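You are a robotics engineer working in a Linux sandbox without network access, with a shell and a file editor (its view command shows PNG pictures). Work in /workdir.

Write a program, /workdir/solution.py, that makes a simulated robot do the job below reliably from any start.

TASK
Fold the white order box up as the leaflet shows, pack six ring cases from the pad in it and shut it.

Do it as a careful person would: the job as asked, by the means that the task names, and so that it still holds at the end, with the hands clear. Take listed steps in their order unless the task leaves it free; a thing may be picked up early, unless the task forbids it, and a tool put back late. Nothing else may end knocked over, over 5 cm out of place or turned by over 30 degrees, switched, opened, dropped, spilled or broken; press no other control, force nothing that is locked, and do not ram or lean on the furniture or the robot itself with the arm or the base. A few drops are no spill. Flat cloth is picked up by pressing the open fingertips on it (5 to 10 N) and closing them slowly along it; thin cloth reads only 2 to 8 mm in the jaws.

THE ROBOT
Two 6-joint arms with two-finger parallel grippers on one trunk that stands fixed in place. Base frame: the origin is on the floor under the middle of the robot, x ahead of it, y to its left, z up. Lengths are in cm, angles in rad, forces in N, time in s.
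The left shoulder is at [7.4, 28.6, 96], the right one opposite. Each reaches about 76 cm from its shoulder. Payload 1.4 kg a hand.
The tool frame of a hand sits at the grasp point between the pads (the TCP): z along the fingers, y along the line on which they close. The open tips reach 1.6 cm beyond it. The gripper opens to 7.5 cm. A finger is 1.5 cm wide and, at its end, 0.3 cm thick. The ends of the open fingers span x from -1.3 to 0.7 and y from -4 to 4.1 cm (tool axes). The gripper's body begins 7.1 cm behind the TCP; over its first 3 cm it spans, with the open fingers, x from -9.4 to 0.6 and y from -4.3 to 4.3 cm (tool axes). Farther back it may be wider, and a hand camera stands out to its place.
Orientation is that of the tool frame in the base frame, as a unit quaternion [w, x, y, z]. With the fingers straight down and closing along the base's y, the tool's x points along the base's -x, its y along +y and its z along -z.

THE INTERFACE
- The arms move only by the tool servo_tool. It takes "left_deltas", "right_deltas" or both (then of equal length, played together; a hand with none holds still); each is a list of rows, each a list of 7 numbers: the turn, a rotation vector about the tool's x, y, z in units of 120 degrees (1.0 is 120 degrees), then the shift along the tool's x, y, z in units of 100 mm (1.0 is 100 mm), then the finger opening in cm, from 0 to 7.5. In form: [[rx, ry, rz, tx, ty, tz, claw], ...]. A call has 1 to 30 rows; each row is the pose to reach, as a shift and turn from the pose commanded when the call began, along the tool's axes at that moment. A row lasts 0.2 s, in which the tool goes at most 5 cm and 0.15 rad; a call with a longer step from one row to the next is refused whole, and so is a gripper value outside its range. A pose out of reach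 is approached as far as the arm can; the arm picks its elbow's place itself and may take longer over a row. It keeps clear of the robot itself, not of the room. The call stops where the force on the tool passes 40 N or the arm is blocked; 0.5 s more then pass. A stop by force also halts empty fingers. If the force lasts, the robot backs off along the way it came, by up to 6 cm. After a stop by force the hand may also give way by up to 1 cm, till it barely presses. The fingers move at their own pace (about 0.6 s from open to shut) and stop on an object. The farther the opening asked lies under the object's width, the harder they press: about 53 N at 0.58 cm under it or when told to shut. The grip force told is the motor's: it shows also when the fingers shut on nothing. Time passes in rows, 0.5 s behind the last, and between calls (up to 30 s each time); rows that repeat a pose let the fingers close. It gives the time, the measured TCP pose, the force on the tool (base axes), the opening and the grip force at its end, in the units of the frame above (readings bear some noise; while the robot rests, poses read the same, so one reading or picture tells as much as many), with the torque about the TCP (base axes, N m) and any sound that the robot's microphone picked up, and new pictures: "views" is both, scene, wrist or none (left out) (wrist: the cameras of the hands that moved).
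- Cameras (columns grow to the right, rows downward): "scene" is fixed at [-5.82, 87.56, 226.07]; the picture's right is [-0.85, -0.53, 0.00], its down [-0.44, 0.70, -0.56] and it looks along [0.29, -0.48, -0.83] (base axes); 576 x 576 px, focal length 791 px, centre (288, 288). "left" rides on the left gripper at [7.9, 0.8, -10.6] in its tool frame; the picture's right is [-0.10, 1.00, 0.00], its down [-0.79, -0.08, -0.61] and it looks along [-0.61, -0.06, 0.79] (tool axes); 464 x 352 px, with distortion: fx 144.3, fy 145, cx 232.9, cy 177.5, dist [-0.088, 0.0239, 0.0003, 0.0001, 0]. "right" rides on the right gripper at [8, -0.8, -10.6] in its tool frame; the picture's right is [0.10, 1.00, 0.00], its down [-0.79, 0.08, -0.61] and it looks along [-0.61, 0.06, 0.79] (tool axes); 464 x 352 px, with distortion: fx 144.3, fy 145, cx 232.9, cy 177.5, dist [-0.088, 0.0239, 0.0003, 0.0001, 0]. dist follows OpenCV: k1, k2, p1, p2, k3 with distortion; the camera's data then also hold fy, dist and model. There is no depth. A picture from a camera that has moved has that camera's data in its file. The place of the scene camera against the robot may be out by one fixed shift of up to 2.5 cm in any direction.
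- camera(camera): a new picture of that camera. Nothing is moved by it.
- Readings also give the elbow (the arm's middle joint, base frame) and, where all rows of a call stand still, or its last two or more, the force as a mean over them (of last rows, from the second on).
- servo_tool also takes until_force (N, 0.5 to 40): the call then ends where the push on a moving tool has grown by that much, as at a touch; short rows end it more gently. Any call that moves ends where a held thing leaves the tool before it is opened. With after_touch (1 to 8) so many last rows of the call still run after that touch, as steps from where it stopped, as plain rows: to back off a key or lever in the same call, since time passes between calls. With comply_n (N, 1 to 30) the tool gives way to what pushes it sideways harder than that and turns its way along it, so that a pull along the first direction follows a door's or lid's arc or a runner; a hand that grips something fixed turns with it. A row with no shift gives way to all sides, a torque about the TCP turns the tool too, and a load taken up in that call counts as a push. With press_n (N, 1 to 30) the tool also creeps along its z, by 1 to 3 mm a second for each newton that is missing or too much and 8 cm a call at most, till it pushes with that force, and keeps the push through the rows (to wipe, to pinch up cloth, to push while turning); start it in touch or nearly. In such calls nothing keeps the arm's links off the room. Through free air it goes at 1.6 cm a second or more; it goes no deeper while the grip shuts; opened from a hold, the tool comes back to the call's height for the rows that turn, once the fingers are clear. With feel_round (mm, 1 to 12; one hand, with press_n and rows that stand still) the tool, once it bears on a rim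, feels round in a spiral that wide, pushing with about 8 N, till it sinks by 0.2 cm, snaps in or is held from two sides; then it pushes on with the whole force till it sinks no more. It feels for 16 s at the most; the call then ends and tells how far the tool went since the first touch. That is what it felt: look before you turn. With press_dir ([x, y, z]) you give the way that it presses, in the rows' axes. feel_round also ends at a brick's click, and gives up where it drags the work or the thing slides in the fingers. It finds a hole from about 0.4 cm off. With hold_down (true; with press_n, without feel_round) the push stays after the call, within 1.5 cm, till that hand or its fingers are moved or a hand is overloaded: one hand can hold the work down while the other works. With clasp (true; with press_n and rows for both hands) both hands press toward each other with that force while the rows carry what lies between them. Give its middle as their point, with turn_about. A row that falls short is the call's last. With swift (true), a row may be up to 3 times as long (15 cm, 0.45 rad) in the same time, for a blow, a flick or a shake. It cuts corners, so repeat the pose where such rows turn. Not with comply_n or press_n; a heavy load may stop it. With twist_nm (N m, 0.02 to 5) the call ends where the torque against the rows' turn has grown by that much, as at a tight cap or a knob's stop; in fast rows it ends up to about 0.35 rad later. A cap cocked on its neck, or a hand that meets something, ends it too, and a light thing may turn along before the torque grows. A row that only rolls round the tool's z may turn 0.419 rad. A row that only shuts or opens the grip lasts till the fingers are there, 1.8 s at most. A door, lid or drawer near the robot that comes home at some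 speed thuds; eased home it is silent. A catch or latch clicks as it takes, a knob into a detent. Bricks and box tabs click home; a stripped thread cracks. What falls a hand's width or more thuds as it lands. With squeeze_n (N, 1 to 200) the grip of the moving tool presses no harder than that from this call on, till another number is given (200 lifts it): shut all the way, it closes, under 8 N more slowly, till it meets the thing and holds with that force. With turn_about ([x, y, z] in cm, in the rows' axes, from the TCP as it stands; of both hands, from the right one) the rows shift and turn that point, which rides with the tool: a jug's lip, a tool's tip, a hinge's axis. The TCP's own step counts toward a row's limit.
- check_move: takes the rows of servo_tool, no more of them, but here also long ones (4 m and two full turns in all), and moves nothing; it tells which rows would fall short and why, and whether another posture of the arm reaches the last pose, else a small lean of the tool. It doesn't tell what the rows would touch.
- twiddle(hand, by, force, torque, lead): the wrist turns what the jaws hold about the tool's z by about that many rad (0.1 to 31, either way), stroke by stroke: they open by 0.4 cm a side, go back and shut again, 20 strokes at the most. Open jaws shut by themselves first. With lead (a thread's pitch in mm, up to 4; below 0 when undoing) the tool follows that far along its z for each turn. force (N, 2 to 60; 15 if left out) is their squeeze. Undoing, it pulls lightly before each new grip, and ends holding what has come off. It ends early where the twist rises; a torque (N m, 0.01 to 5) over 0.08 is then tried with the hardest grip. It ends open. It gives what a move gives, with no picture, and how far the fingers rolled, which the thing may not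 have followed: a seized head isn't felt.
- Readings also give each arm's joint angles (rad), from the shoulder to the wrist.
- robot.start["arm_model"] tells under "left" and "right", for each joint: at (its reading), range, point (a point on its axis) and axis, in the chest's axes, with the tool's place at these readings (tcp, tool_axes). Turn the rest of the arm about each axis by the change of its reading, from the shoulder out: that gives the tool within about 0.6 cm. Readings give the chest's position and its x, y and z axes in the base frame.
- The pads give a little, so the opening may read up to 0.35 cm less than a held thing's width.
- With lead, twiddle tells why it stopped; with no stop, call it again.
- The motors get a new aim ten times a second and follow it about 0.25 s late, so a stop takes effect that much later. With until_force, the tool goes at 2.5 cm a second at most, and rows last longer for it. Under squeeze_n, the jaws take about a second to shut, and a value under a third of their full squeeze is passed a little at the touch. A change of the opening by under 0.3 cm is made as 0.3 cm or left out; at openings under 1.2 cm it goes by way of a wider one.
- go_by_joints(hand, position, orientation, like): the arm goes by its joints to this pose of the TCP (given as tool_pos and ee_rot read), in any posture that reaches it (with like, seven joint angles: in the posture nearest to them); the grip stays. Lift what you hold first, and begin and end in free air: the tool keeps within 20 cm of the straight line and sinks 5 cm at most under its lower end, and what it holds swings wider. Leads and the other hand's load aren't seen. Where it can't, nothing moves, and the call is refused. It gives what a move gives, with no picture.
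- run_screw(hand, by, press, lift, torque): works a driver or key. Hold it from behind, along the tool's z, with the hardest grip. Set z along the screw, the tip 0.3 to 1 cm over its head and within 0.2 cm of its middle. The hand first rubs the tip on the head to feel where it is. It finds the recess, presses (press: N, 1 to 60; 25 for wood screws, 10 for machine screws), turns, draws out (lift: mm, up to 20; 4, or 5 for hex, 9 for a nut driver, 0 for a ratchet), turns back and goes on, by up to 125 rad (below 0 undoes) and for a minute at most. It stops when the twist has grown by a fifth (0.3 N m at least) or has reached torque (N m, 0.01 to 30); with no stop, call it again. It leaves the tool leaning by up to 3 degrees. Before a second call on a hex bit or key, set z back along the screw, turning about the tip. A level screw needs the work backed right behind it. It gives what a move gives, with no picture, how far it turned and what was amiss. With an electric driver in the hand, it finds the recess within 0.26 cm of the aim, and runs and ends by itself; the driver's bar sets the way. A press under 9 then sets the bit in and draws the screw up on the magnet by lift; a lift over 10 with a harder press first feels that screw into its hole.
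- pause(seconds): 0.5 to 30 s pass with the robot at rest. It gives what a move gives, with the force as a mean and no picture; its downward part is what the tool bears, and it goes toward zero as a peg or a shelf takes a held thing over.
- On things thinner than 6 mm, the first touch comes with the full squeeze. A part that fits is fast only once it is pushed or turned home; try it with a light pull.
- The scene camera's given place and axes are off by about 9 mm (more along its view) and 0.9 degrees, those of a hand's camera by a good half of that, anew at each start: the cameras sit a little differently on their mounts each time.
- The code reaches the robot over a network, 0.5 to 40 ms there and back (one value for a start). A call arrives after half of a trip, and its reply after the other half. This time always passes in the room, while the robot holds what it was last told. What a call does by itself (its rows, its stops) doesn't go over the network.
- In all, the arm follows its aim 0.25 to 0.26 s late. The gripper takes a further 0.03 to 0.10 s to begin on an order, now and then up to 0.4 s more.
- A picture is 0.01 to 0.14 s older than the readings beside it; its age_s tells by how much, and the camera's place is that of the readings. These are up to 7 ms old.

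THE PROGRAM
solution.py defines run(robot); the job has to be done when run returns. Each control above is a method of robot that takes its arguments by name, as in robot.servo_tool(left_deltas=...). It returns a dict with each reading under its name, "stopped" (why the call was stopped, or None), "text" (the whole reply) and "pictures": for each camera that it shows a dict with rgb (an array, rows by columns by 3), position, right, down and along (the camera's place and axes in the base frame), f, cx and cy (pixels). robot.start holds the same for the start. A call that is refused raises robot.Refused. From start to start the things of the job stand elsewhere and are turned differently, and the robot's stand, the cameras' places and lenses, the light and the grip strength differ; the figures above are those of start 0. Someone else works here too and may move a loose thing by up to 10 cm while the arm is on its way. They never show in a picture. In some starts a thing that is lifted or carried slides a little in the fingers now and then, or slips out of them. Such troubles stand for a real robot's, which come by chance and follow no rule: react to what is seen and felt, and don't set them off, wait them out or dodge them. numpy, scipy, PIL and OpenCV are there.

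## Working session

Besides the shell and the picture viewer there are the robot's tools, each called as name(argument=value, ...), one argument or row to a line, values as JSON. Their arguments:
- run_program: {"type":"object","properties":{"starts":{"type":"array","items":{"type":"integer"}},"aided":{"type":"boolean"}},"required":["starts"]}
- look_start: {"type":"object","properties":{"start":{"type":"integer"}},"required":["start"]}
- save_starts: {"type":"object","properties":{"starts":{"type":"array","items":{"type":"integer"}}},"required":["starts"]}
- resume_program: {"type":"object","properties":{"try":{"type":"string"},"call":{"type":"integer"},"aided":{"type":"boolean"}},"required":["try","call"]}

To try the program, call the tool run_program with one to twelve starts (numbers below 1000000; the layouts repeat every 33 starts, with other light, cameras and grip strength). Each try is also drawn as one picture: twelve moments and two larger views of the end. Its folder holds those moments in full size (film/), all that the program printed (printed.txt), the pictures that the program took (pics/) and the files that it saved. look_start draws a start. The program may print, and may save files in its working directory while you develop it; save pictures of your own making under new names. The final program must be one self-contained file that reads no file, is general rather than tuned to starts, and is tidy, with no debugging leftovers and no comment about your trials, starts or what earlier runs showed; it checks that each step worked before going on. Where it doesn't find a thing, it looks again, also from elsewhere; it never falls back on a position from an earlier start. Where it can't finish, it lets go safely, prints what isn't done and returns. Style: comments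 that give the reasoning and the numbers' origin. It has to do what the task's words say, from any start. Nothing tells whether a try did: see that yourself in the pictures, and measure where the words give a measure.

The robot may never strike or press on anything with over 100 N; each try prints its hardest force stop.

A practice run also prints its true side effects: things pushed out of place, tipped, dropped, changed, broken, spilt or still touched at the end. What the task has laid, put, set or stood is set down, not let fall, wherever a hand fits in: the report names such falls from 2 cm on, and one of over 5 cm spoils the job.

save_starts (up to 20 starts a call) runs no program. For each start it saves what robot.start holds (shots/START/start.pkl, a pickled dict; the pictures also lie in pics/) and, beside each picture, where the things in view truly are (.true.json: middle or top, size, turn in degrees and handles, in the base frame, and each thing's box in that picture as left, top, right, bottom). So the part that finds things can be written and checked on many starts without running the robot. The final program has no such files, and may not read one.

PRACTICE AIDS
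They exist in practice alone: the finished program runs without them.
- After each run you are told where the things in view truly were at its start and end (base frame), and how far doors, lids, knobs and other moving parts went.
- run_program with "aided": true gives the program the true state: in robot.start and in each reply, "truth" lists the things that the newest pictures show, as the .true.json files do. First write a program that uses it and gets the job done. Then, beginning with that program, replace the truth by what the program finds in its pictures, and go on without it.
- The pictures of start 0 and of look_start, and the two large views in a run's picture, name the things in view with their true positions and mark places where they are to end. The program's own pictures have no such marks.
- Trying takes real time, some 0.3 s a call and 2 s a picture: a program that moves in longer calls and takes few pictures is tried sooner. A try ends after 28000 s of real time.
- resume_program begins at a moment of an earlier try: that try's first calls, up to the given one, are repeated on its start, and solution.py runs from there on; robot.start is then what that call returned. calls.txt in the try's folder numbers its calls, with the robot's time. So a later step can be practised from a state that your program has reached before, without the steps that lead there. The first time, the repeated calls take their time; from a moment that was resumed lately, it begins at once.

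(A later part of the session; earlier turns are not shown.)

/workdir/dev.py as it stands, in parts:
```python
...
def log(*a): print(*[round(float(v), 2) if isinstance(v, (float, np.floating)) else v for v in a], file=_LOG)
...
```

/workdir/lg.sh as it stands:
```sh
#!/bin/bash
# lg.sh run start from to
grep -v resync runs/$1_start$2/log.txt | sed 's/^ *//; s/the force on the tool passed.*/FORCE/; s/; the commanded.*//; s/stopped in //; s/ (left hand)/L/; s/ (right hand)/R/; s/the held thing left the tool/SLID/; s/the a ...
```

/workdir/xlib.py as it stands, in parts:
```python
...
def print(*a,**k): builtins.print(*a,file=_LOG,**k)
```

```bash
cd /workdir && cat src/f_tray.py dev.py
```

```text
# ---------------------------------------------------------------------------------------------- tray

# Points on the four edges of the wedge that the shut fingers form, from TIP in tool axes.
WEDGE = np.array([[x, y * (0.3 + 0.27 * h), -h] for h in np.arange(0, 5, 0.1) for x in (0.8, -0.6 - 1.1 * h)
                  for y in (1, -1)])


def hand_axes(box, over_x, over_y, plate):
    """Fingers down, the body leaning over toward the box's +X and +Y, the broad side toward the azimuth `plate`."""
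    along = -box.axes @ [np.tan(np.radians(over_x)), np.tan(np.radians(over_y)), 1]
    return tool_axes(along, np.cross(box.axes @ [cos(plate), sin(plate), 0], along))


def touch_from_behind(box, name, spot, R):
    """Where the shut fingers' end is when they touch a panel's outside at `spot` or at its rim.

    Also gives the place of the touch, in the flat blank, and the panel's normal.
    """
    face, t = box.panel_poses()[name]
    wedge = WEDGE @ R.T @ face + [*spot, 0]
    touching = max(wedge[within(PANELS[name][3], wedge)], key=lambda p: p[2])
    return face @ [*spot, -touching[2]] + t, touching, face[:, 2]


@contextmanager
def holding_floor(rig, arm, box, off_middle=5, press=22):
    """The shut fingers press the floor panel on the table: the right hand's at its front, the left's at its back."""
    s = -arm.side
    spot = box.at(-1, off_middle * s, CARD)

    def way(R):
        # The robot calls an arm blocked when it is some 11 cm short of its aim, so a soft posture presses less.
        give = np.linalg.norm(arm.forward(arm.aim(spot, R, 0, -UP))[0] - arm.forward(arm.aim(spot, R, 0))[0])
        return ([arm.aim(spot + z * UP, R, 0) for z in (10, 6, 3, 1.5, 0.8, 0.3)] +
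                [arm.aim(spot, R, 0, -f * UP) for f in np.linspace(0, min(press, 9.3 / give), 6)])

    rig.park(rig.left if arm is rig.right else rig.right)
    options = product((20, 30, 40), (-5, -15, -25, -35), (0, -40))
    down = need(rig.first_clear(arm, (way(hand_axes(box, x, y * s, plate * s)) for y, x, plate in options)), 'the floor panel')
    rig.travel(arm, down[0])
    rig.move(arm, *down[1:]) or rig.move(arm, *down[5:-2])       # the joints' friction may trip the force stop
    try:
        yield
    finally:
        rig.fly(arm, *down[-3::-2], down[0])


def fold_ear(rig, box, name):
    """Push an ear round with the shut fingertips, far past square since it springs back.

    The hand leans out past the ear's end, to push low and far from the crease. A push on the top edge would
    bend the side wall in past upright, and the ear's lower corner would jam on the floor.
    """
    arm, top = (rig.left, 165) if name in BACK_EARS else (rig.right, 150)
    side, _, _, outline = PANELS[name]
    start, standing, signs = box.angles[name], box.angles[side], np.sign(outline[0])
    spot = signs * [SIDE_X + 1.8, EAR_Y + 3.6]
    angles = np.r_[np.arange(start - 20, top, 8), [top] * 10, np.linspace(top, 0.6 * top - 15, 6)]
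    sides = standing + np.interp(angles, np.array([0, 20, 90, 150]) + start / 4, [0, 8, 4, -6])

    def way(R):
        tips, pushes = [], []
        for angle, upright in zip(angles, sides):
            tip, touching, normal = touch_from_behind(box.folded({name: angle, side: upright}), name, spot, R)
            moment = np.interp(angle - start, [-1, 0, 20, 150 - start], [0, 2, 6, 10])
            tips += [tip]
            pushes += [normal * moment / max(2.5, abs(touching[1]) - EAR_Y)]
        return ([arm.aim(tips[0] * [1, 1, 0] + (TABLE + z) * UP, R, 0) for z in (10, 6)] +
                [arm.aim(tip, R, 0, push) for tip, push in zip(tips, pushes)] +
                [arm.aim(tips[-1] * [1, 1, 0] + (TABLE + z) * UP, R, 0) for z in (6, 10)])

    s = signs[1]
    options = (product((-30, -40, -20, -50), (40, 30), (35, 60)) if signs[0] > 0 else
               product((0, 10, -10), (40, 30, 20), (60, 90, 45)))
    ways = (way(hand_axes(box, x, y * s, plate * s)) for x, y, plate in options)
    first, *rest = need(rig.first_clear(arm, ways), f'the {name}')
    rig.travel(arm, first)
    rig.move(arm, *rest) or rig.rise(arm)
    box.angles[name] = 0.565 * top


def fold_ears(rig, box, names):
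    with holding_floor(rig, rig.right if names[0] in BACK_EARS else rig.left, box):
        for name in names:
            fold_ear(rig, box, name)


def front_way(rig, box, poses, places):
    """Waypoints at the front wall, for the first of the right hand's places and slants that has them all in reach."""
    for along, slant in places:
        c = Crease(rig.right, box, 'front wall', -1, along, slant)
        if rig.clear(c.arm, poses(c)):
            return c, poses(c)
    raise OutOfReach('the front wall is out of reach')


def raise_front(rig, box):
    """Lift the free edge of the front strip on the outer pad and carry it up to the ears."""
    def poses(c):
        L = c.width

        def at(u, z, press=0.0, inward=0.0):
            return c.pose(u, z, -35, 4, OUTER, press, None, inward)

        way = [at(L + 1.5, z) for z in (10, 5, 2.5, 1.2, 0.5, 0.3)] + [at(u, 0.3) for u in (L + 0.5, L - 0.5)]
        way += [at(r * cos(a), 0.3 + r * sin(a), -2 * cos(a), 1.5 + 1.5 * sin(a))
                for a, r in zip(np.linspace(0, 105, 16), np.linspace(L - 1.2, 8, 16))]
        return way + [way[-1]] * 8 + [at(u, z) for u, z in ((0, 8), (2, 8), (4, 8), (6, 8), (8, 12))]

    with holding_floor(rig, rig.left, box):
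        c, way = front_way(rig, box, poses, ((along, slant) for slant in range(0, 45, 5) for along in (0, -3)))
        rig.travel(c.arm, way[0])
        rig.move(c.arm, *way[1:]) or rig.rise(c.arm)
    box.angles['front wall'] = 49


def roll_poses(c):
    """Turn the inner wall over and down with the inner fingertip and pinch it to the front wall.

    The fingertip has to stay on the wall's face: were the wall's end to get onto the pad, it would jam there.
    """
    bent = c.box.angles['wall top'] + c.box.angles['inner wall']
    if bent < 62:                               # the fingertip first pushes the whole strip upright
        def touch(front, inner, off=0.3):
            heading = front + inner
            return (5.6 * cos(front) + 3.3 * cos(heading) + off * sin(heading),
                    5.6 * sin(front) + 3.3 * sin(heading) - off * cos(heading) + CARD / 2)

        u, z = touch(c.angle, bent, 2.5)
        steps = [(u + 0.5, 11, -40, 5, 0, 0), (u + 0.5, max(z, 6), -40, 5, 0, 0)]
        steps += [(*touch(c.angle + share * (86 - c.angle), bent + 12 * share), -40, 5, 0, 3 * share)
                  for share in np.linspace(0, 1, 5)]
        steps += [(-1.8, 8.3, -40, 6, 1, 3), (-2.4, 8, -38, 6, 2, 2.5), (-3, 7.5, -33, 5.6, 3, 2), (-3.3, 6.8, -26, 5, 4.5, 1),
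                  (-3.3, 5.8, -18, 4.6, 5.5, 0), (-3.1, 4.8, -10, 4, 6, 0), (-2.8, 3.8, -4, 3.5, 7, 0)]
    else:                                       # it is bent over already, so the outer finger raises the front wall
        steps = [(u, z, -40, gap, 0, inward) for u, z, gap, inward in
                 ((-1.1, 13.3, OPEN, 0), (-1.1, 8.4, OPEN, 0), (-3.3, 8.5, OPEN, 2), (-5.4, 8.7, OPEN, 4), (-5.4, 9.2, OPEN, 4),
                  (-4.4, 8.3, 6.1, 4), (-3.3, 7.4, 4.7, 4))]
        steps += [(-3.3, 6.6, -33, 4.3, 2, 3), (-3.3, 5.8, -22, 3.9, 4, 3), (-3.1, 4.8, -10, 3.5, 6, 2), (-2.8, 3.8, -4, 3.2, 7, 1)]
    steps += [(-2.6, 2.4, 0, 3.1, 9, 0)] * 3
    return ([c.pose(u, z, lean, gap, press=press, inward=inward) for u, z, lean, gap, press, inward in steps] +
            [c.pose(0.3, 2, 0, gap, OUTER, press) for gap, press in
             ((2.6, 11), (2.2, 12), (1.8, 12), (1.8, 12), (1.8, 4), (1, 2), (1, 2))])


def press_tabs(rig, c):
    """Press on the pinched wall's top until its tabs click into the floor, which takes about 20 N."""
    arm, box = rig.left, c.box
    Y = FRONT_Y - c.now()[0] - 0.3              # the ridge is next to the pinching hand's inner finger

    def way(X, over_y):
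        spot, R = box.at(X, Y, 5.4), hand_axes(box, 10, over_y, 60)
        return ([arm.aim(spot + z * UP, R, 0) for z in (4, 2, 1, 0.3)] +
                [arm.aim(spot, R, 0, -f * UP) for f in (4, 10, 16, 21, 25, 28)])

    aside = arm.aim(box.at(6, 3, 11), hand_axes(box, 5, 15, 60), 0)
    rig.fly(arm, aside)
    down = need(rig.first_clear(arm, (way(X, over_y) for over_y in (0, 10, 20) for X in (5, 7, 8.5, 3))), 'the wall top')
    rig.fly(arm, down[0])
    rig.move(arm, *down[1:])
    report('rolled', rig, c)
    rig.fly(arm, *down[-3::-2], down[0], aside)


def lock_front(rig, box):
    """Roll the front strip over the ears and press it home. The right hand slants to leave the left one room."""
    clicks = rig.clicks
    with holding_floor(rig, rig.left, box):
        c, way = front_way(rig, box, roll_poses, ((-7, 20), (-5, 20), (-4, 25), (-7, 30), (-3, 30), (-5, 35), (-7, 40), (-3, 20)))
        rig.travel(c.arm, way[0])
        rig.move(c.arm, *np.repeat(way[1:], 3, 0))      # in a hurry the jaws would shut before the soft arm is down
    report('rolled', rig, c)
    try:
        if c.arm.width < 1.6:
            press_tabs(rig, c)
    finally:
        rig.fly(c.arm, *[c.pose(u, z, lean, gap, OUTER) for u, z, lean, gap in
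                         ((0.5, 2.5, 0, 2), (1, 3, 0, 3.5), (2, 5, -10, 6), (3.5, 9, -20, OPEN), (5, 13, -20, OPEN))])
    box.angles |= LOCKED if rig.clicks > clicks else {'front wall': 52, 'wall top': 20, 'inner wall': 72}


# ---- dev hooks
import pickle, os, glob, sys, time
np.set_printoptions(precision=2, suppress=True, linewidth=200)
_LOG = open('log.txt', 'w', buffering=1)
DEV = {'spy': None, 'job': None, 'trace': {}, 'n0': 0, 't': 0}
def log(*a): print(*[round(float(v), 2) if isinstance(v, (float, np.floating)) else v for v in a], file=_LOG)
TRUE = {'box': None, 'seen': set(), 'cases': []}
def note_truth(reply):
    DEV['t'] = reply.get('t', DEV['t'])
    if not reply.get('truth'): return
    box = TRUE['box'] = TRUE['box'] or Box(0, 0, 0); TRUE['seen'] = set(); TRUE['cases'] = []
    for t in reply['truth']:
        n = t['name']
        if n == 'white order box': box.x, box.y, box.yaw = *t['centre'][:2], (t['yaw'] + 90) % 360 - 90; TRUE['tilt'] = t.get('tilt', 0); TRUE['seen'].add('floor')
        elif n.startswith('white order box ') and 'now' in t: box.angles[n[16:]] = t['now']; TRUE['seen'].add(n[16:])
        elif n == 'ring case': TRUE['cases'].append((np.array(t['centre']), t['yaw'], t.get('tilt', 0)))
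def short(n): return ''.join(w[0] for w in n.split())
def brief(box): return ' '.join('%s=%.0f' % (short(n), a) for n, a in box.angles.items() if abs(a) > 1.5)
def why(rig):
    return ' | '.join(l for l in rig.reply['text'].split('\n') if 'stopped' in l or 'reach' in l)[:170]
def stamp(): return '#%d/%.0fs' % (DEV['n0'] + (DEV['spy'].n if DEV['spy'] else 0), DEV['t'])
class Spy:
    """passes calls on, notes the truth, counts calls"""
    def __init__(s, robot): s.r = robot; s.start = robot.start; s.Refused = robot.Refused; s.n = 0; note_truth(robot.start); DEV['spy'] = s
    def __getattr__(s, name):
        def call(**k):
            if DEV['t'] > DEV.get('limit', 1e9): DEV['limit'] = 1e9; raise Trouble('dev time limit')
            s.n += 1; r = getattr(s.r, name)(**k); note_truth(r)
            for l in r['text'].split('\n'):
                if any(w in l for w in ('click', 'thud', 'crack')): log('   SOUND', stamp(), l[:100])
            return r
        return call
def keep(tag, views, box):
    item = (tag, [(v.data, v.R, v.p, v.nudge.copy(), v.arm and v.arm.name) for v in views], box and (box.x, box.y, box.yaw, dict(box.angles)),
            TRUE['box'] and (TRUE['box'].x, TRUE['box'].y, TRUE['box'].yaw, dict(TRUE['box'].angles)), set(TRUE['seen']), list(TRUE['cases']), stamp())
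    with open('kept.pkl', 'ab') as f: pickle.dump(item, f)
def save_state():
    j = DEV['job']
    if j is None or j.pad is None: return
    state = dict(arms=[(a.offsets, a.shift, a.mount, a.sent) for a in j.rig.arms], edge=j.rig.edge, pad=j.pad, far=j.farthest, loose=list(j.loose), home=j.home, locked=j.locked, box=(j.box.x, j.box.y, j.box.yaw, dict(j.box.angles)))
    with open('states.pkl', 'ab') as f: pickle.dump((DEV['n0'] + DEV['spy'].n, state), f)
def load_state(job, run, call):
    best = None
    with open('/workdir/runs/%s/states.pkl' % run, 'rb') as f:
        while True:
            try: n, state = pickle.load(f)
            except EOFError: break
            if n <= call: best = state
    for a, v in zip(job.rig.arms, best['arms']): a.offsets, a.shift, a.mount = v[:3]; a.lost = True
    job.rig.edge, job.pad, job.farthest, job.home, job.box = best['edge'], best['pad'], best['far'], best['home'], Box(*best['box'])
    DEV['n0'] = call; job.loose = best.get('loose', job.loose); job.locked = best.get('locked', False)
    for a in job.rig.arms: job.rig.fly(a, a.sent)
def report(kind, *a):
    T = TRUE['box']
    if kind == 'fit':
        old, box, loose, share, count = a
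        text = ' '.join('%s=%.0f%s' % (short(n), box.angles[n], '(%.0f)' % T.angles[n] if T and n in TRUE['seen'] and abs(T.angles[n] - box.angles[n]) > 2.5 else '' if not T or n in TRUE['seen'] else '?') for n in loose)
        if T: text += ''.join(' !%s=%.0f(%.0f)' % (short(n), box.angles[n], T.angles[n]) for n in TRUE['seen'] if n not in loose and abs(T.angles[n] - box.angles[n]) > 9)
        err = ' err %.1f %.1f %.1f' % (box.x - T.x, box.y - T.y, box.yaw - T.yaw) if T and 'floor' in TRUE['seen'] else ''
        log('  %s %s %.2f/%d at %.1f %.1f %.0f%s %s' % (stamp(), 'see' if share > 0.4 else 'BAD', share, count, box.x, box.y, box.yaw, err, text))
    elif kind == 'rolled':
        rig, c = a
        if T and not isinstance(rig, Rehearsal): log('    rolled', c.along, c.slant, np.round(c.now(), 1), 'w %.1f' % c.arm.width, ' '.join('%s=%.0f' % (short(n), T.angles[n]) for n in SIDES + STRIP), 'mv', c.box.local(T.at(0, 0))[:2].round(1), 'left', c.box.local(rig.left.tip()[0]).round(1))
    elif kind == 'tuck':
        rig, box, picture = a
        if not isinstance(rig, Rehearsal) and picture: keep('tuck', [rig.view(rig.right)], box)
    elif kind == 'pressed':
        rig, c, most = a
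        if T and not isinstance(rig, Rehearsal): log('    pressed', most, (c.along, c.slant, c.flip), np.round(c.now(), 1), 'w %.1f f %.0f' % (c.arm.width, np.linalg.norm(c.arm.force)), 'true %.0f' % T.angles[c.name], 'mv', c.box.local(T.at(0, 0))[:2].round(1))
    else:
        centre, yaw = a[:2]
        true = min(TRUE['cases'], key=lambda c: np.linalg.norm(c[0] - centre)) if TRUE['cases'] else None
        log('  %s case' % stamp(), centre[:2].round(1), [round(float(v)) for v in a[1:]], *(['err', (centre - true[0])[:2].round(1), round((yaw - true[1] + 45) % 90 - 45)] if true else []))
def _announce(name):
    f = globals()[name]
    def g(rig, *a, **k):
        if not isinstance(rig, Rehearsal): save_state(); log(stamp(), name, *[v for v in [*a, *k.values()] if isinstance(v, str)])
        return f(rig, *a, **k)
    g.__name__ = name; globals()[name] = g
for _n in 'lift stand overbend bend_flap carry fold_ear raise_front lock_front press_tabs roll_onto start_lid raise_back shut_lid pick_case set_case'.split(): _announce(_n)
_move = Rig.move
def _traced(self, arm, *way):
    n = DEV['trace'].get(sys._getframe(1).f_code.co_name)
    if not n or isinstance(self, Rehearsal): return _move(self, arm, *way)
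    box = DEV['job'].box
    for i in range(0, len(way), n):
        ok = _move(self, arm, *way[i:i + n]); T = TRUE['box']
        ch = ' '.join('%s=%.0f' % (short(k), v) for k, v in T.angles.items() if k in TRUE['seen'] and (k in COVER or k in WINGS and abs(v - 90) > 5)) if T else ''
        log('      ', arm.name[0], box.local(arm.tip()[0]).round(1), 'w %.1f g %.0f f %.0f' % (arm.width, arm.grip, np.linalg.norm(arm.force)), ch, *(['mv', (T.at(0, 0) - box.at(0, 0))[:2].round(1), round(T.yaw - box.yaw)] if T else []))
        if not ok: return False
    return True
Rig.move = _traced
_init = Job.__init__
def _job(self, rig): _init(self, rig); DEV['job'] = self
Job.__init__ = _job
```

```bash
cd /workdir && cat src/c_xsurvey.py; ls runs | tail -20; ./lg.sh 096 77 1 80 170
```

```text
# -------------------------------------------------------------------------------------------- survey

CAMERA, CAMERA_AXIS = np.array([7.9, 0, -10.6]), np.array([-0.61, 0, 0.79])       # in tool axes


def overview(rig, arm, point, pitch=0):
    """A view from over a point, or from as near to it as the arm gets. The camera sees what is under the fingers."""
    back = unit((arm.tip(arm.PARK)[0] - point) * [1, 1, 0])
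    options = sorted(product(range(0, 30, 3), range(0, 50, 8)), key=lambda option: 3 * option[0] + option[1])
    ways = ([arm.aim(point + pull * back, arm.facing(point + pull * back, pitch + more), OPEN)] for pull, more in options)
    rig.travel(arm, *need(rig.first_clear(arm, ways), 'a place to look from'))
    return rig.view(arm)


def in_sight(arm, waypoint, points):
    """Which points the hand's camera would have in its picture, above the fingers or beside them."""
    tip, R = arm.tip(waypoint)
    local = (points - tip) @ R + TIP - CAMERA
    right, down = np.array([local[:, 1], local @ np.cross(CAMERA_AXIS, [0, 1, 0])]) / np.maximum(local @ CAMERA_AXIS, 1e-3)
    return (abs(right) < 1.45) & (down > -1.2) & (down < np.clip(0.9 * abs(right) - 0.45, -0.17, 0.4))


def outlooks(rig, arm, box, names):
    """Pairs of waypoints that show these panels, raised or flat, and the floor. The best pair comes first.

    From one place two angles of a crease can look the same, so the two lie apart, most of all across the box.
    """
    points = np.concatenate([shape.rim([*names, 'floor']) for shape in (box, box.folded(dict.fromkeys(names, 0)))])
    middle = np.r_[(points.min(0) + points.max(0))[:2] / 2, TABLE]
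    tips, rim = [middle + shift for shift in product(range(-12, 13, 4), range(-21, 8, 7), (13, 15.5, 18))], box.rim()
    tips = [tip for tip in tips if tip[0] > rig.nearest and (np.linalg.norm((rim - tip)[rim[:, 2] > tip[2] - 2.5, :2], axis=1) > 12).all()]
    options = [(tip, arm.aim(tip, arm.facing(tip, pitch) @ yawed(roll), OPEN)) for tip in tips
               for pitch in (-15, 0, 15, 30) for roll in (-30, 0, 30)]
    tips, poses = map(np.array, zip(*need([(tip, w) for tip, w in options if arm.slack(w) > 0.1], 'a place to look from')))
    seen = np.array([in_sight(arm, w, points) for w in poses], np.float32)
    alone = seen.mean(1) - 0.004 * np.linalg.norm(tips - middle, axis=1) - 0.05 * abs(poses[:, 5])
    baseline = np.minimum(abs((tips[:, None] - tips) @ box.axes) / 8, 1) @ [0.6, 0.3, 0]
    merit = alone[:, None] + alone + seen @ seen.T / len(points) * (baseline - 0.75)
    while merit.max() > 0:
        pair = list(np.unravel_index(merit.argmax(), merit.shape))
        blocked = [i for i in pair if not rig.clear(arm, [poses[i]])]
        for i in blocked or pair:
            used = np.linalg.norm(tips - tips[i], axis=1) < (1 if blocked else 4.5)
            merit[used] = merit[:, used] = 0
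        if not blocked:
            yield sorted(poses[pair], key=lambda w: abs(w - arm.sent).sum())


def locate_blank(rig):
    """The blank's rough place: from the scene camera, or else from a hand's camera at several places."""
    def views():
        yield rig.view()
        for arm in rig.arms:
            yield from (overview(rig, arm, np.array([40, y * arm.side, TABLE + 19])) for y in (-35, -15, 5))
            rig.park(arm)

    for view in views():
        box, share = find_blank(view)
        if share > (0.7 if view.arm else 0.6):
            return box
    raise Trouble('the flat box is not to be seen')


def survey_poses(arm, box, count):
    """Waypoints that show the blank from as different wrist postures as the arm allows."""
    options, middle = [], box.at(0, 3)
    middle += [max(0, 41 - middle[0]), min(0, arm.root[1] + 45 - middle[1]), 0]      # toward where the arm is free
    for y, distance, heading, pitch, slant in product((-13, -3, 7), (26, 31, 36), (-80, -40, 0, 40, 80),
                                                      (-15, 0, 20), (-20, 0, 20)):
        target = middle + [-3, y, 0]
        R = arm.facing(target, pitch) @ turn(np.radians([slant, 0, 0])) @ yawed(heading)
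        tip = target - R @ (distance * CAMERA_AXIS + CAMERA - TIP)
        x, y, z = tip - middle                  # low over the blank, or on the robot's side of it
        if 8 < z < 20 and tip[0] > 29 and x < 8 and y < 17 and arm.slack(arm.aim(tip, R, OPEN)) > 0.1:
            options.append(arm.aim(tip, R, OPEN))
    options = np.array(need(options, 'the flat box'))
    chosen = [np.argmin(abs(options[:, 4:6] - [np.pi / 2, 0]).sum(1))]
    while len(chosen) < count:
        apart = np.linalg.norm((options[:, None, :6] - options[chosen, :6]) * [1, 1, 1, 1.5, 1.5, 0.6], axis=2)
        chosen.append(np.argmax(apart.min(1)))
    return sorted(options[chosen], key=lambda w: w[5])


def touch_blank(rig, arm, box):
    """Press the shut fingers on the blank, which shows their true height. Gives the joint angles there."""
    def way(spot, pitch):
        R = arm.facing(spot, pitch)
        return ([arm.aim(spot + z * UP, R, 0) for z in (8, 3, 1.5, 0.8, 0.3)] +
                [arm.aim(spot, R, 0, -f * UP) for f in (0, 4, 8, 10, 10)])

    spots = [box.at(X, Y, CARD) for X, Y in product((-7, 0, 7), (-16.5, -11, -4, 4, 17, 25))]
    spots = sorted((p for p in spots if p[0] > rig.edge + 4), key=lambda p: abs(np.linalg.norm(p - arm.root) - 42))
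    down = rig.first_clear(arm, (way(spot, pitch) for pitch in (0, 15, 30) for spot in spots[:4]))
    if not down:
        return []
    rig.travel(arm, down[0])
    touches = [(arm, arm.q)] if rig.move(arm, *down[1:]) else []
    rig.fly(arm, *down[3::-1])
    return touches


def survey(rig):
    """Find the flat blank and the table's edge, and calibrate both arms on the blank, whose shape is known.

    The hands stand some degrees off their readings, and the card is to be pinched to a millimetre.
    """
    for _ in range(3):
        rig.park(*rig.arms)
        box, sightings, touches, views = locate_blank(rig), [], [], []
        for arm in rig.arms:
            rig.park(*rig.arms)
            views += [rig.view(arm)]
            for w in survey_poses(arm, box, 8):
                if rig.clear(arm, [w]):
                    rig.travel(arm, w)
                    views += [rig.view(arm)]
            for _ in range(2):                  # pictures that show little of the blank fit once the arm is known
                for view in views:
                    if view not in dict(sightings):
                        found = fit_flat(view, find_blank(view, box)[0]) or fit_flat(view, box)
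                        sightings += [(view, found)] if found else []
                misfits, _ = calibrate(rig, box, sightings, touches)
                sightings = [sighting for sighting, misfit in zip(sightings, misfits) if misfit < 8]
                for view in views:
                    view.settle()
            rig.edge = table_edge(views)
            touches += touch_blank(rig, arm, box)
        misfits, strain = calibrate(rig, box, sightings, touches)
        counts = [sum(view.arm is arm for view, _ in sightings) for arm in rig.arms]
        log('survey', counts, len(touches), misfits.round(), strain, 'edge', rig.edge)
        keep('survey', views, box)
        # Pictures that don't agree, or errors larger than arms have, mean that the blank was moved in between.
        if min(counts) >= 5 and strain < 4.5:
            return box
    raise Trouble('the arms could not be calibrated on the flat box')
090_start56
091_start41
092_start41
093_start41
094_start41
095_start41
096_start66
096_start67
096_start69
096_start72
096_start74
096_start76
096_start77
096_start80
096_start83
096_start87
096_start91
096_start95
097_start67
097_start74
survey [9, 9] 2 [3. 3. 1. 1. 2. 1. 2. 4. 5. 4. 4. 2. 1. 1. 2. 2. 3. 1.] 1.28 edge 28.5
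pad [[32.5, -33.0], [46.900001525878906, -37.79999923706055], [54.70000076293945, -14.399999618530273], [40.29999923706055, -9.600000381469727]]
DONE finding the things
place 46.94 11.8 11.43 -> 41.0 14 8
#120/117s see 0.70/347 at 47.2 11.6 12 err 0.5 -0.1 0.7 ls=-1 rs=2? wt=3(-0) iw=-2
#120/117s carry
#120/117s lift right side
#133/139s see 0.72/309 at 47.1 11.4 12 err 0.5 -0.2 0.6 ls=-1 rs=21? wt=2 iw=0
place 47.13 11.36 11.57 -> 41.0 14 8
#138/144s carry
#140/149s lift left side
#143/149s carry
```

```bash
cd /workdir && wc -l runs/096_start*/log.txt && ./lg.sh 096 66 1 200 120 | grep -v pressed
```

```text
   188 runs/096_start66/log.txt
   211 runs/096_start67/log.txt
   213 runs/096_start69/log.txt
   164 runs/096_start72/log.txt
   145 runs/096_start74/log.txt
   224 runs/096_start76/log.txt
    12 runs/096_start77/log.txt
   110 runs/096_start80/log.txt
   182 runs/096_start83/log.txt
   165 runs/096_start87/log.txt
   205 runs/096_start91/log.txt
   168 runs/096_start95/log.txt
  1987 total
survey [9, 9] 2 [3. 5. 2. 1. 2. 2. 2. 2. 7. 4. 2. 6. 3. 1. 2. 1. 1. 8.] 3.63 edge 33.5
pad [[42.599998474121094, -28.200000762939453], [52.400001525878906, -40.0], [70.9000015258789, -24.600000381469727], [6
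DONE finding the things
place 51.97 15.02 22.08 -> 43.0 14 -32
#123/113s see 0.74/322 at 52.5 14.7 22 err 0.8 -0.2 0.3 ls=-0 rs=1? wt=2 iw=-0
#123/113s carry
#123/113s lift right side
#123/113s lift left side
#136/129s see 0.74/323 at 52.9 15.0 23 err 0.8 -0.1 0.7 ls=4 rs=2? wt=2 iw=0
place 52.94 14.99 22.66 -> 43.0 14 -32
#147/133s carry
#147/133s lift left side
#160/152s see 0.73/326 at 53.5 15.2 23 err 0.8 -0.2 0.7 ls=13 rs=2? wt=1 iw=1
place 53.47 15.2 22.72 -> 43.0 14 -32
#169/156s carry
#183/184s see 0.62/439 at 48.0 12.1 -29 err 0.6 -0.3 0.9 ls=37 rs=3 wt=-2 iw=4(0)
#191/190s see 0.66/460 at 48.0 12.2 -29 err 0.6 -0.2 0.7 ls=38 rs=3? wt=0 iw=3(0)
#191/190s see 0.64/899 at 48.0 12.1 -29 err 0.6 -0.3 0.8 ls=38 rs=3? wt=-1 iw=4(0)
place 48.05 12.13 -29.22 -> 43.0 14 -32
#200/195s carry
#213/222s see 0.70/440 at 43.1 14.1 -32 err 0.7 -0.2 0.2 ls=47 rs=2 wt=0 iw=3?
#219/226s overbend left side
STOP row 16L: SLID
#239/263s see 0.70/546 at 44.1 13.7 -32 err 0.6 -0.3 0.1 ls=68 rs=2 wt=2 iw=2 lfe=1 lbe=0?
#241/266s overbend left side
#257/295s see 0.71/545 at 45.7 13.1 -32 err 0.8 -0.1 0.4 ls=68 rs=2? wt=-2 iw=6(0) lfe=1 lbe=0
place 45.68 13.11 -31.6 -> 44.5 14 16
#260/299s carry
#273/321s see 0.74/452 at 45.9 14.0 16 err 0.9 0.1 0.4 ls=68 rs=2? wt=-2 iw=6? lfe=0 lbe=-0
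#276/324s overbend left side
STOP row 8L: FORCE
STOP row 14L: FORCE
#292/352s see 0.75/454 at 46.8 14.6 15 err 0.8 -0.0 0.7 ls=77 rs=2 wt=-2(1) iw=8(1) lfe=-1 lbe=-1?
#295/356s overbend left side
STOP row 8L: FORCE
STOP row 6L: FORCE
STOP row 5L: FORCE
#311/380s see 0.69/491 at 51.6 14.0 13 err 1.1 0.0 0.8 ls=76(79) rs=2? wt=-2(1) iw=11? lfe=-1 lbe=-0
#319/386s see 0.71/536 at 51.1 14.1 12 err 0.6 0.1 0.1 ls=79 rs=2 wt=-0 iw=5? lfe=-1 lbe=-1
#319/386s see 0.72/1033 at 51.2 14.0 12 err 0.7 0.0 0.2 ls=79 rs=2 wt=2 iw=3? lfe=-1 lbe=-1
#322/391s overbend left side
#337/420s see 0.74/469 at 52.2 14.0 12 err 0.8 -0.2 0.5 ls=79 rs=2 wt=1 iw=3 lfe=-1 lbe=-2
#337/420s lift right side
cannot lift the right side is out of reach
place 52.17 14.05 12.46 -> 43.0 14 0
#348/430s see 0.73/430 at 52.3 14.0 13 err 0.9 -0.2 0.8 ls=78 rs=2? wt=1 iw=4(1) lfe=-2 lbe=-2 rfe=1? rbe=0?
#348/430s carry
#361/451s see 0.76/442 at 43.7 14.5 1 err 0.7 -0.1 1.3 ls=80 rs=2? wt=1 iw=3? lfe=-1 lbe=-1 rfe=0? rbe=1?
#364/454s lift right side
#378/473s see 0.76/448 at 44.1 14.5 -0 err 0.7 -0.1 0.9 ls=79 rs=9? wt=0 iw=5? lfe=-1 lbe=-1 rfe=0? rbe=0?
#378/473s lift right side
#391/496s see 0.76/449 at 44.0 14.5 0 err 0.7 -0.1 0.1 ls=79 rs=28? wt=0 iw=4? lfe=-1 lbe=-1 rfe=0? rbe=-1?
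#394/499s overbend right side
STOP row 7L: FORCE
STOP row 30L: BLOCKED
#412/532s see 0.76/446 at 43.7 13.9 0 err 0.7 -0.4 0.1 ls=79 rs=82(84) wt=3 iw=3 lfe=0 lbe=-1 rfe=-3? rbe=-0?
#415/537s overbend right side
#430/567s see 0.77/439 at 43.9 14.0 -0 err 0.6 -0.4 -0.2 ls=79 rs=84 wt=3 iw=2 lfe=-0 lbe=-1 rfe=-7? rbe=-3?
#430/567s lift inner wall
#444/586s see 0.74/449 at 44.1 14.4 0 err 0.7 -0.2 0.4 ls=78 rs=85 wt=3? iw=19? lfe=-1 lbe=-1 rfe=-6? rbe=-6(-9)
#450/597s fold_ear left back ear
#454/609s fold_ear right back ear
#469/633s see 0.72/431 at 44.3 14.2 0 err 0.9 -0.4 0.1 ls=65 rs=66? wt=4(-0) iw=17 lfe=-1 lbe=94 rfe=-4(-8) rbe=95?
#472/639s fold_ear left front ear
#476/652s fold_ear right front ear
#491/674s see 0.71/430 at 44.1 14.1 -0 err 0.8 -0.5 -0.1 ls=67 rs=65? wt=5(-0) iw=16 lfe=82 lbe=95 rfe=89 rbe=95?
#491/674s stand left side
#494/685s stand right side
#506/706s see 0.69/484 at 44.7 14.2 -0 err 0.7 -0.5 -0.2 ls=79 rs=84? lfe=81 rfe=89 lbe=96 rbe=95? fw=3(0) wt=-1 iw=17
#506/706s stand left side
#517/723s see 0.70/489 at 45.5 14.2 0 err 0.8 -0.4 0.3 ls=80 rs=84(86) lfe=80(83) rfe=89 lbe=96 rbe=95 fw=3(0) wt=-0? iw
#517/723s raise_front
#535/751s see 0.66/479 at 45.4 14.2 0 err 0.7 -0.4 0.4 ls=79 rs=84 lfe=81 rfe=89 lbe=96 rbe=95? fw=47 wt=2 iw=13(20)
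#535/751s lock_front
rolled -7 20 [-1.8  4.8 -3. ] w 1.3 ls=86 rs=86 fw=90 wt=13 iw=128 mv [-0.7  0.4] left [-1.3  4.9  9.9]
#544/778s press_tabs
rolled -7 20 [-1.7  4.7 -2.9] w 1.2 ls=87 rs=87 fw=90 wt=14 iw=131 mv [-0.7  0.4] left [ 2.9 -6.7  5.1]
#562/800s see 0.66/464 at 45.4 14.3 0 err 0.8 -0.4 0.3 ls=79 rs=85 lfe=79(83) rfe=88 lbe=96 rbe=96? fw=44(52) wt=10(1) i
#562/800s lock_front
STOP row 9R: SLID
STOP row 16R: SLID
rolled -7 20 [-1.2  0.8 -0.6] w 1.0 ls=88 rs=87 fw=90 wt=57 iw=121 mv [-0.9  0.2] left [-1.1  4.9 10. ]
#575/830s press_tabs
SOUND #580/836s heard: click, click
STOP row 9R: SLID
rolled -7 20 [-0.9  0.8 -0. ] w 0.9 ls=89 rs=89 fw=90 wt=81 iw=99 mv [-1.1 -0.1] left [ 4.6 -6.8  4.5]
#597/856s see 0.61/449 at 44.9 13.9 1 err 0.6 -0.3 0.2 ls=90 rs=90 lfe=90 rfe=90 lbe=96 rbe=96? fw=90 wt=80 iw=99
DONE folding the tray
place 44.86 13.89 1.23 -> 43.0 11 -16
#617/868s see 0.66/511 at 44.8 14.6 1 err 0.5 0.4 0.1 lbe=96 rbe=96 llw=5(0) rlw=1? lf=4?
#617/868s carry
#630/890s see 0.65/525 at 43.4 11.2 -15 err 0.7 0.3 0.1 lbe=96 rbe=96 llw=5? rlw=1? lf=3?
#638/894s lift lid flap
#651/910s see 0.59/547 at 43.5 11.2 -15 err 0.9 0.5 0.2 lbe=98(95) rbe=98 llw=4(1) rlw=2 lf=24(19)
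#651/910s stand lid flap
#663/927s see 0.60/542 at 43.5 11.3 -15 err 0.7 0.4 0.1 lbe=97 rbe=97 llw=-0 rlw=0 lf=43
#663/927s bend_flap
#678/954s see 0.64/508 at 43.4 11.1 -15 err 0.7 0.2 -0.2 lbe=96 rbe=96 llw=3? rlw=1? lf=70?
#678/954s roll_onto left lid wing
#692/976s see 0.67/548 at 43.6 10.8 -15 err 0.6 0.1 -0.1 lbe=95 rbe=94 llw=25? rlw=1? lf=68?
#692/976s roll_onto right lid wing
#706/998s see 0.67/537 at 43.4 10.7 -15 err 0.7 0.1 -0.3 lbe=94 rbe=94 llw=25? rlw=14? lf=68?
#709/1002s overbend left lid wing
#725/1031s see 0.67/596 at 44.4 10.8 -15 err 0.7 0.1 -0.3 lbe=95 rbe=94 llw=71? rlw=14? lf=68?
place 44.36 10.82 -15.32 -> 43.0 11 -8
#728/1035s carry
#742/1058s see 0.63/565 at 43.3 10.9 -8 err 0.6 0.2 -0.0 lbe=95? rbe=95 llw=71? rlw=16? lf=67?
#744/1061s overbend left lid wing
#759/1090s see 0.66/612 at 44.1 11.3 -8 err 0.7 0.3 0.3 lbe=95 rbe=94 llw=75? rlw=14? lf=69?
#762/1093s overbend left lid wing
#777/1121s see 0.66/616 at 44.9 11.4 -7 err 0.6 0.2 0.5 lbe=95 rbe=94 llw=75? rlw=15? lf=68?
#780/1125s overbend left lid wing
#795/1156s see 0.66/614 at 45.9 11.7 -7 err 0.7 0.3 0.6 lbe=95 rbe=94 llw=76? rlw=15? lf=68?
place 45.87 11.67 -7.45 -> 43.0 11 -8
#798/1160s carry
#812/1182s see 0.63/601 at 43.4 10.8 -8 err 0.6 -0.0 0.1 lbe=93 rbe=92? llw=75? rlw=15? lf=61?
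#814/1186s overbend left lid wing
#829/1212s see 0.66/619 at 45.0 11.2 -8 err 0.7 0.2 -0.2 lbe=95 rbe=94 llw=76? rlw=15? lf=68?
#829/1212s stand right lid wing
#840/1232s see 0.64/513 at 43.5 10.6 -2 err 0.7 0.3 0.8 lbe=95 rbe=95 llw=76 rlw=12 lf=68
#849/1238s see 0.59/592 at 43.6 10.1 -2 err 0.8 -0.2 0.7 lbe=94? rbe=94 llw=76? rlw=12? lf=67?
#849/1238s see 0.64/1093 at 43.4 10.4 -2 err 0.6 0.1 0.6 lbe=95? rbe=94 llw=76? rlw=12? lf=69?
#849/1238s stand right lid wing
#862/1261s see 0.63/642 at 41.8 10.6 -0 err 0.6 0.2 0.6 lbe=94 rbe=94 llw=76 rlw=43(40) lf=68
#865/1264s overbend right lid wing
STOP row 16L: SLID
#885/1304s see 0.62/656 at 43.0 10.7 -1 err 0.5 0.1 -0.0 lbe=95 rbe=94 llw=75 rlw=93 lf=68
WINGS DONE
place 42.95 10.69 -1.03 -> 43.0 4 0
#893/1307s carry
#907/1328s see 0.65/570 at 43.6 4.1 0 err 0.8 0.2 0.2 lbe=96 rbe=95 llw=76 rlw=92 lf=68
#915/1332s start_lid
#935/1364s see 0.59/615 at 43.5 4.0 -0 err 0.7 0.0 -0.1 lbe=94 rbe=95 bw=9 l=-1 lf=69
#935/1364s raise_back
#954/1390s BAD 0.40/570 at 43.3 3.9 -1 err 0.5 0.0 -0.7 lbe=95? rbe=94? bw=39? l=2 lf=63(70)
#954/1390s BAD 0.40/570 at 43.3 3.9 -1 err 0.5 0.0 -0.7 lbe=95? rbe=94? bw=39? l=2 lf=63(70)
#962/1404s see 0.49/579 at 43.2 3.9 -1 err 0.4 -0.0 -0.7 lbe=95? rbe=94? bw=37? l=4 lf=64(70)
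DONE folding the lid
#970/1416s case [ 47.6 -29.2] [-46, 44, 25, 25] err [ 0.2 -0.5] 1
#970/1416s pick_case
#976/1425s see 0.51/157 at 43.2 4.0 -1 err 0.4 0.1 -0.7 
#976/1425s set_case
#986/1436s case [ 52.5 -35.5] [36, 36, 20, 20] err [-0.  -0.6] 0
#986/1436s pick_case
#992/1445s see 0.52/258 at 43.1 3.9 -1 err 0.3 0.0 -0.6 
#992/1445s set_case
#1002/1456s case [ 54.1 -23.6] [40, 40, 20, 20] err [ 0.1 -0.3] 0
#1002/1456s pick_case
#1008/1464s see 0.47/263 at 43.1 4.0 -1 err 0.3 0.1 -0.6 
#1008/1464s set_case
#1018/1476s case [ 59.2 -30. ] [-46, 44, 20, 20] err [ 0.2 -0.5] 0
#1018/1476s pick_case
#1024/1484s BAD 0.15/116 at 39.8 9.2 13 err -1.0 0.6 7.0 
#1024/1484s BAD 0.26/113 at 40.4 8.5 5 err -0.4 -0.1 -0.7 
#1027/1487s see 0.41/114 at 41.2 8.6 8 err 0.4 0.0 1.7 
#1030/1489s BAD 0.33/160 at 41.2 8.7 8 err 0.4 0.1 1.8 
#1030/1489s BAD 0.26/163 at 41.2 8.7 8 err 0.4 0.1 1.8 
#1030/1489s set_case
#1039/1499s case [ 60.8 -18.1] [36, 36, 20, 20] err [ 0.3 -0.2] 1
#1039/1499s pick_case
```

```bash
cd /workdir && python3 - <<'E'
import re,glob
for f in sorted(glob.glob('runs/096_start*/log.txt')):
    L=[l.strip() for l in open(f) if 'resync' not in l]
    edge=re.search(r'edge ([\d.]+)',L[0])[1]
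    for i,l in enumerate(L):
        m=re.search(r'overbend (left side|left lid wing)',l)
        if not m: continue
        key='ls' if 'side' in l else 'llw'
        prev=[x for x in L[:i] if ' see ' in x][-1]
        at=re.search(r'at (\S+ \S+ \S+)',prev)[1]
        pr=[x for x in L[i:i+9] if x.startswith('pressed')]
        nx=[x for x in L[i:i+14] if ' see ' in x]
        if not pr or not nx: continue
        j=L.index(pr[0],i); nf=sum('force' in x for x in L[i:j])
        print(f[14:16],edge,key,at,'|',pr[0][8:].replace('np.float64','').replace('np.int64',''),'F',nf,'->',re.search(key+r'=(\S+)',nx[0])[1])
E
```

```text
66 33.5 ls 43.1 14.1 -32 | 46 (-5, 0, -1) [-7.9  2.4 30.5] w 0.4 f 28 true 125 mv [5.9 0.9] F 0 -> 68
66 33.5 ls 44.1 13.7 -32 | 44 (0, 0, -1) [-7.3  2.4 30.1] w 0.2 f 25 true 121 mv [5.9 0.4] F 0 -> 68
66 33.5 ls 45.9 14.0 16 | 54 (0, 22, -1) [-11.1   1.4  37.8] w 0.9 f 3 true 127 mv [ 9.6 -4.3] F 2 -> 77
66 33.5 ls 46.8 14.6 15 | 54 (-5, 22, -1) [-9.7  2.6 40.4] w 0.2 f 3 true 130 mv [ 8.4 -2.5] F 2 -> 76(79)
66 33.5 ls 51.2 14.0 12 | 50 (-5, -22, 1) [-6.6  2.4 38.6] w 0.2 f 21 true 130 mv [ 4.9 -1.4] F 0 -> 79
66 33.5 llw 43.4 10.7 -15 | 46 (0, -12, -1) [-6.4  2.  33.6] w 0.3 f 25 true 126 mv [3.9 0.7] F 0 -> 71?
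66 33.5 llw 43.3 10.9 -8 | 52 (-2, -22, -1) [-6.7  1.7 38.5] w 0.3 f 28 true 130 mv [ 4.  -0.1] F 0 -> 75?
66 33.5 llw 44.1 11.3 -8 | 50 (0, -22, -1) [-6.6  1.7 36.6] w 0.2 f 28 true 127 mv [ 4.3 -0.6] F 0 -> 75?
66 33.5 llw 44.9 11.4 -7 | 44 (2, 0, -1) [-7.   1.9 30.2] w 0.3 f 26 true 122 mv [5.5 0.7] F 0 -> 76?
66 33.5 llw 43.4 10.8 -8 | 46 (0, 0, -1) [-6.5  1.8 33.1] w 0.3 f 26 true 124 mv [4.7 0.9] F 0 -> 76?
67 18.5 ls 42.8 22.4 -2 | 54 (5, -22, 1) [-11.8   1.6  35.4] w 1.6 f 3 true 135 mv [ 8.  -1.3] F 1 -> 72(75)
67 18.5 ls 43.5 22.3 -2 | 52 (5, -22, 1) [-11.5   0.7  34.5] w 1.3 f 21 true 146 mv [ 7.8 -0.8] F 0 -> 86
67 18.5 llw 40.7 10.7 -9 | 52 (0, -22, -1) [-8.4  1.3 38.6] w 0.4 f 32 true 134 mv [ 4.8 -0.6] F 0 -> 76?
67 18.5 llw 41.0 10.5 -9 | 46 (0, 0, -1) [-9.6  0.8 31.9] w 1.1 f 5 true 154 mv [6.3 1.1] F 1 -> 90?
69 28.5 ls 42.0 14.3 -7 | 48 (0, -12, 1) [-7.4  1.4 37.8] w 1.3 f 2 true 133 mv [ 5.3 -1.3] F 1 -> 77
69 28.5 ls 42.5 14.3 -6 | 50 (0, -22, 1) [-8.6  0.7 38.1] w 1.2 f 23 true 144 mv [ 6.5 -0.7] F 0 -> 83
69 28.5 llw 40.8 10.9 -8 | 50 (0, -22, -1) [-4.6  0.5 44.8] w 1.0 f 22 true 147 mv [ 2.5 -0.3] F 0 -> 85?
72 18.5 ls 40.5 26.4 9 | 48 (0, -12, 1) [-3.6  0.8 49.9] w 1.2 f 15 true 142 mv [ 0.7 -0.2] F 0 -> 85
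72 18.5 llw 36.3 13.6 -15 | 50 (2, -22, -1) [-5.8  0.9 45.3] w 1.1 f 9 true 143 mv [2.8 0. ] F 0 -> 85?
74 18.5 ls 42.2 12.5 -0 | 52 (-5, -12, 1) [-13.7   1.2  30. ] w 1.3 f 2 true 134 mv [11.3 -3.2] F 1 -> 78
74 18.5 ls 42.6 11.3 -1 | 54 (-5, -22, 1) [-10.2   0.8  38.6] w 1.1 f 22 true 145 mv [ 7.8 -0.8] F 0 -> 84
74 18.5 llw 43.1 9.9 0 | 46 (0, 0, -1) [-7.3  0.  36.6] w 1.3 f 8 true 159 mv [ 4.3 -0.2] F 1 -> 88
76 33.0 ls 43.6 24.5 17 | 50 (5, 22, -1) [-5.4  0.4 46.6] w 0.9 f 21 true 144 mv [ 3.2 -0.7] F 0 -> 84
76 33.0 ls 43.4 25.8 25 | 54 (5, 22, -1) [-6.9  0.5 48. ] w 1.1 f 24 true 146 mv [ 4.  -1.9] F 0 -> 86
76 33.0 llw 39.3 12.1 -16 | 50 (0, -22, -1) [-2.5  1.3 49.2] w 0.2 f 8 true 139 mv [1.  0.1] F 0 -> 81?
76 33.0 llw 40.6 11.9 -17 | 48 (2, -22, -1) [-5.   0.5 42.9] w 0.9 f 14 true 155 mv [2.6 0.3] F 0 -> 90?
80 28.5 ls 40.8 29.0 9 | 52 (0, 0, 1) [-4.9  2.7 44.2] w 0.2 f 8 true 134 mv [ 2.9 -1. ] F 1 -> 74
80 28.5 ls 41.2 28.9 10 | 54 (0, -12, 1) [-5.5  2.6 45. ] w 0.2 f 5 true 135 mv [ 3.6 -0.9] F 1 -> 79
80 28.5 ls 41.8 28.6 10 | 54 (5, -22, 1) [-4.6  0.9 49.9] w 1.1 f 17 true 145 mv [ 1.9 -0.6] F 0 -> 85
80 28.5 llw 41.1 16.0 -6 | 50 (0, -12, -1) [-7.2  0.8 39.5] w 1.1 f 3 true 146 mv [4.6 1. ] F 1 -> 87?
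83 28.5 ls 45.4 14.4 128 | 54 (-5, 0, 1) [-2.2  2.3 58.4] w 1.1 f 2 true 129 mv [0.4 0.3] F 0 -> 74
83 28.5 ls 45.9 13.7 128 | 54 (-5, 0, 1) [-2.5  2.1 57.8] w 1.1 f 2 true 129 mv [0.9 0.4] F 0 -> 73
83 28.5 ls 46.5 13.1 130 | 54 (-5, 0, 1) [-2.2  2.2 58.5] w 1.0 f 3 true 130 mv [0.4 0.4] F 0 -> 72(75)
83 28.5 ls 47.5 12.3 131 | 54 (-5, -12, 1) [-2.4  2.2 58.5] w 1.0 f 3 true 130 mv [0.5 0.5] F 0 -> 73
83 28.5 ls 44.8 13.8 73 | 54 (0, 0, -1) [-3.4  0.5 53.6] w 1.1 f 15 true 147 mv [-0.1  0.2] F 0 -> 88
83 28.5 llw 40.8 9.3 -8 | 48 (0, 0, -1) [-12.6   1.   28.1] w 1.2 f 6 true 152 mv [8.6 0.5] F 1 -> 85?
87 28.0 ls 42.4 13.7 -1 | 50 (0, -22, 1) [-3.8  1.  49.1] w 1.2 f 14 true 144 mv [ 0.5 -0.1] F 0 -> 86
87 28.0 llw 40.8 12.6 -5 | 44 (0, 0, -1) [-3.7  0.3 43.7] w 1.1 f 14 true 158 mv [ 0.1 -0.1] F 0 -> 90?
91 23.5 ls 40.4 14.4 1 | 54 (-5, -12, 1) [-5.2  1.8 47.4] w 0.5 f 20 true 144 mv [ 2.6 -0.6] F 1 -> 83(79)
91 23.5 ls 39.9 14.6 1 | 54 (-5, -12, 1) [-5.3  1.  48.7] w 2.4 f 2 true 137 mv [ 1.7 -1. ] F 1 -> 85
91 23.5 llw 40.9 10.0 -7 | 52 (-2, -22, -1) [-7.2  1.5 41.1] w 0.3 f 32 true 134 mv [ 4.6 -0. ] F 0 -> 77?
91 23.5 llw 41.4 10.2 -7 | 46 (0, 0, -1) [-8.1  0.8 35. ] w 1.1 f 8 true 138 mv [6.1 0.5] F 1 -> 83?
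95 33.5 ls 44.5 28.1 17 | 52 (5, -22, 1) [-4.5  1.  49.1] w 1.1 f 15 true 144 mv [ 1.4 -0.6] F 0 -> 84
95 33.5 ls 45.1 28.3 18 | 52 (0, -22, 1) [-3.9  0.9 48.8] w 1.2 f 19 true 146 mv [ 0.8 -0.5] F 0 -> 88
95 33.5 llw 40.5 15.8 -17 | 50 (2, -22, -1) [-3.5  0.5 48.3] w 1.1 f 11 true 136 mv [ 1.4 -0.2] F 0 -> 80?
95 33.5 llw 40.8 15.8 -17 | 48 (2, -22, -1) [-3.2  0.6 46.8] w 0.9 f 12 true 149 mv [0.8 0. ] F 0 -> 88?
```

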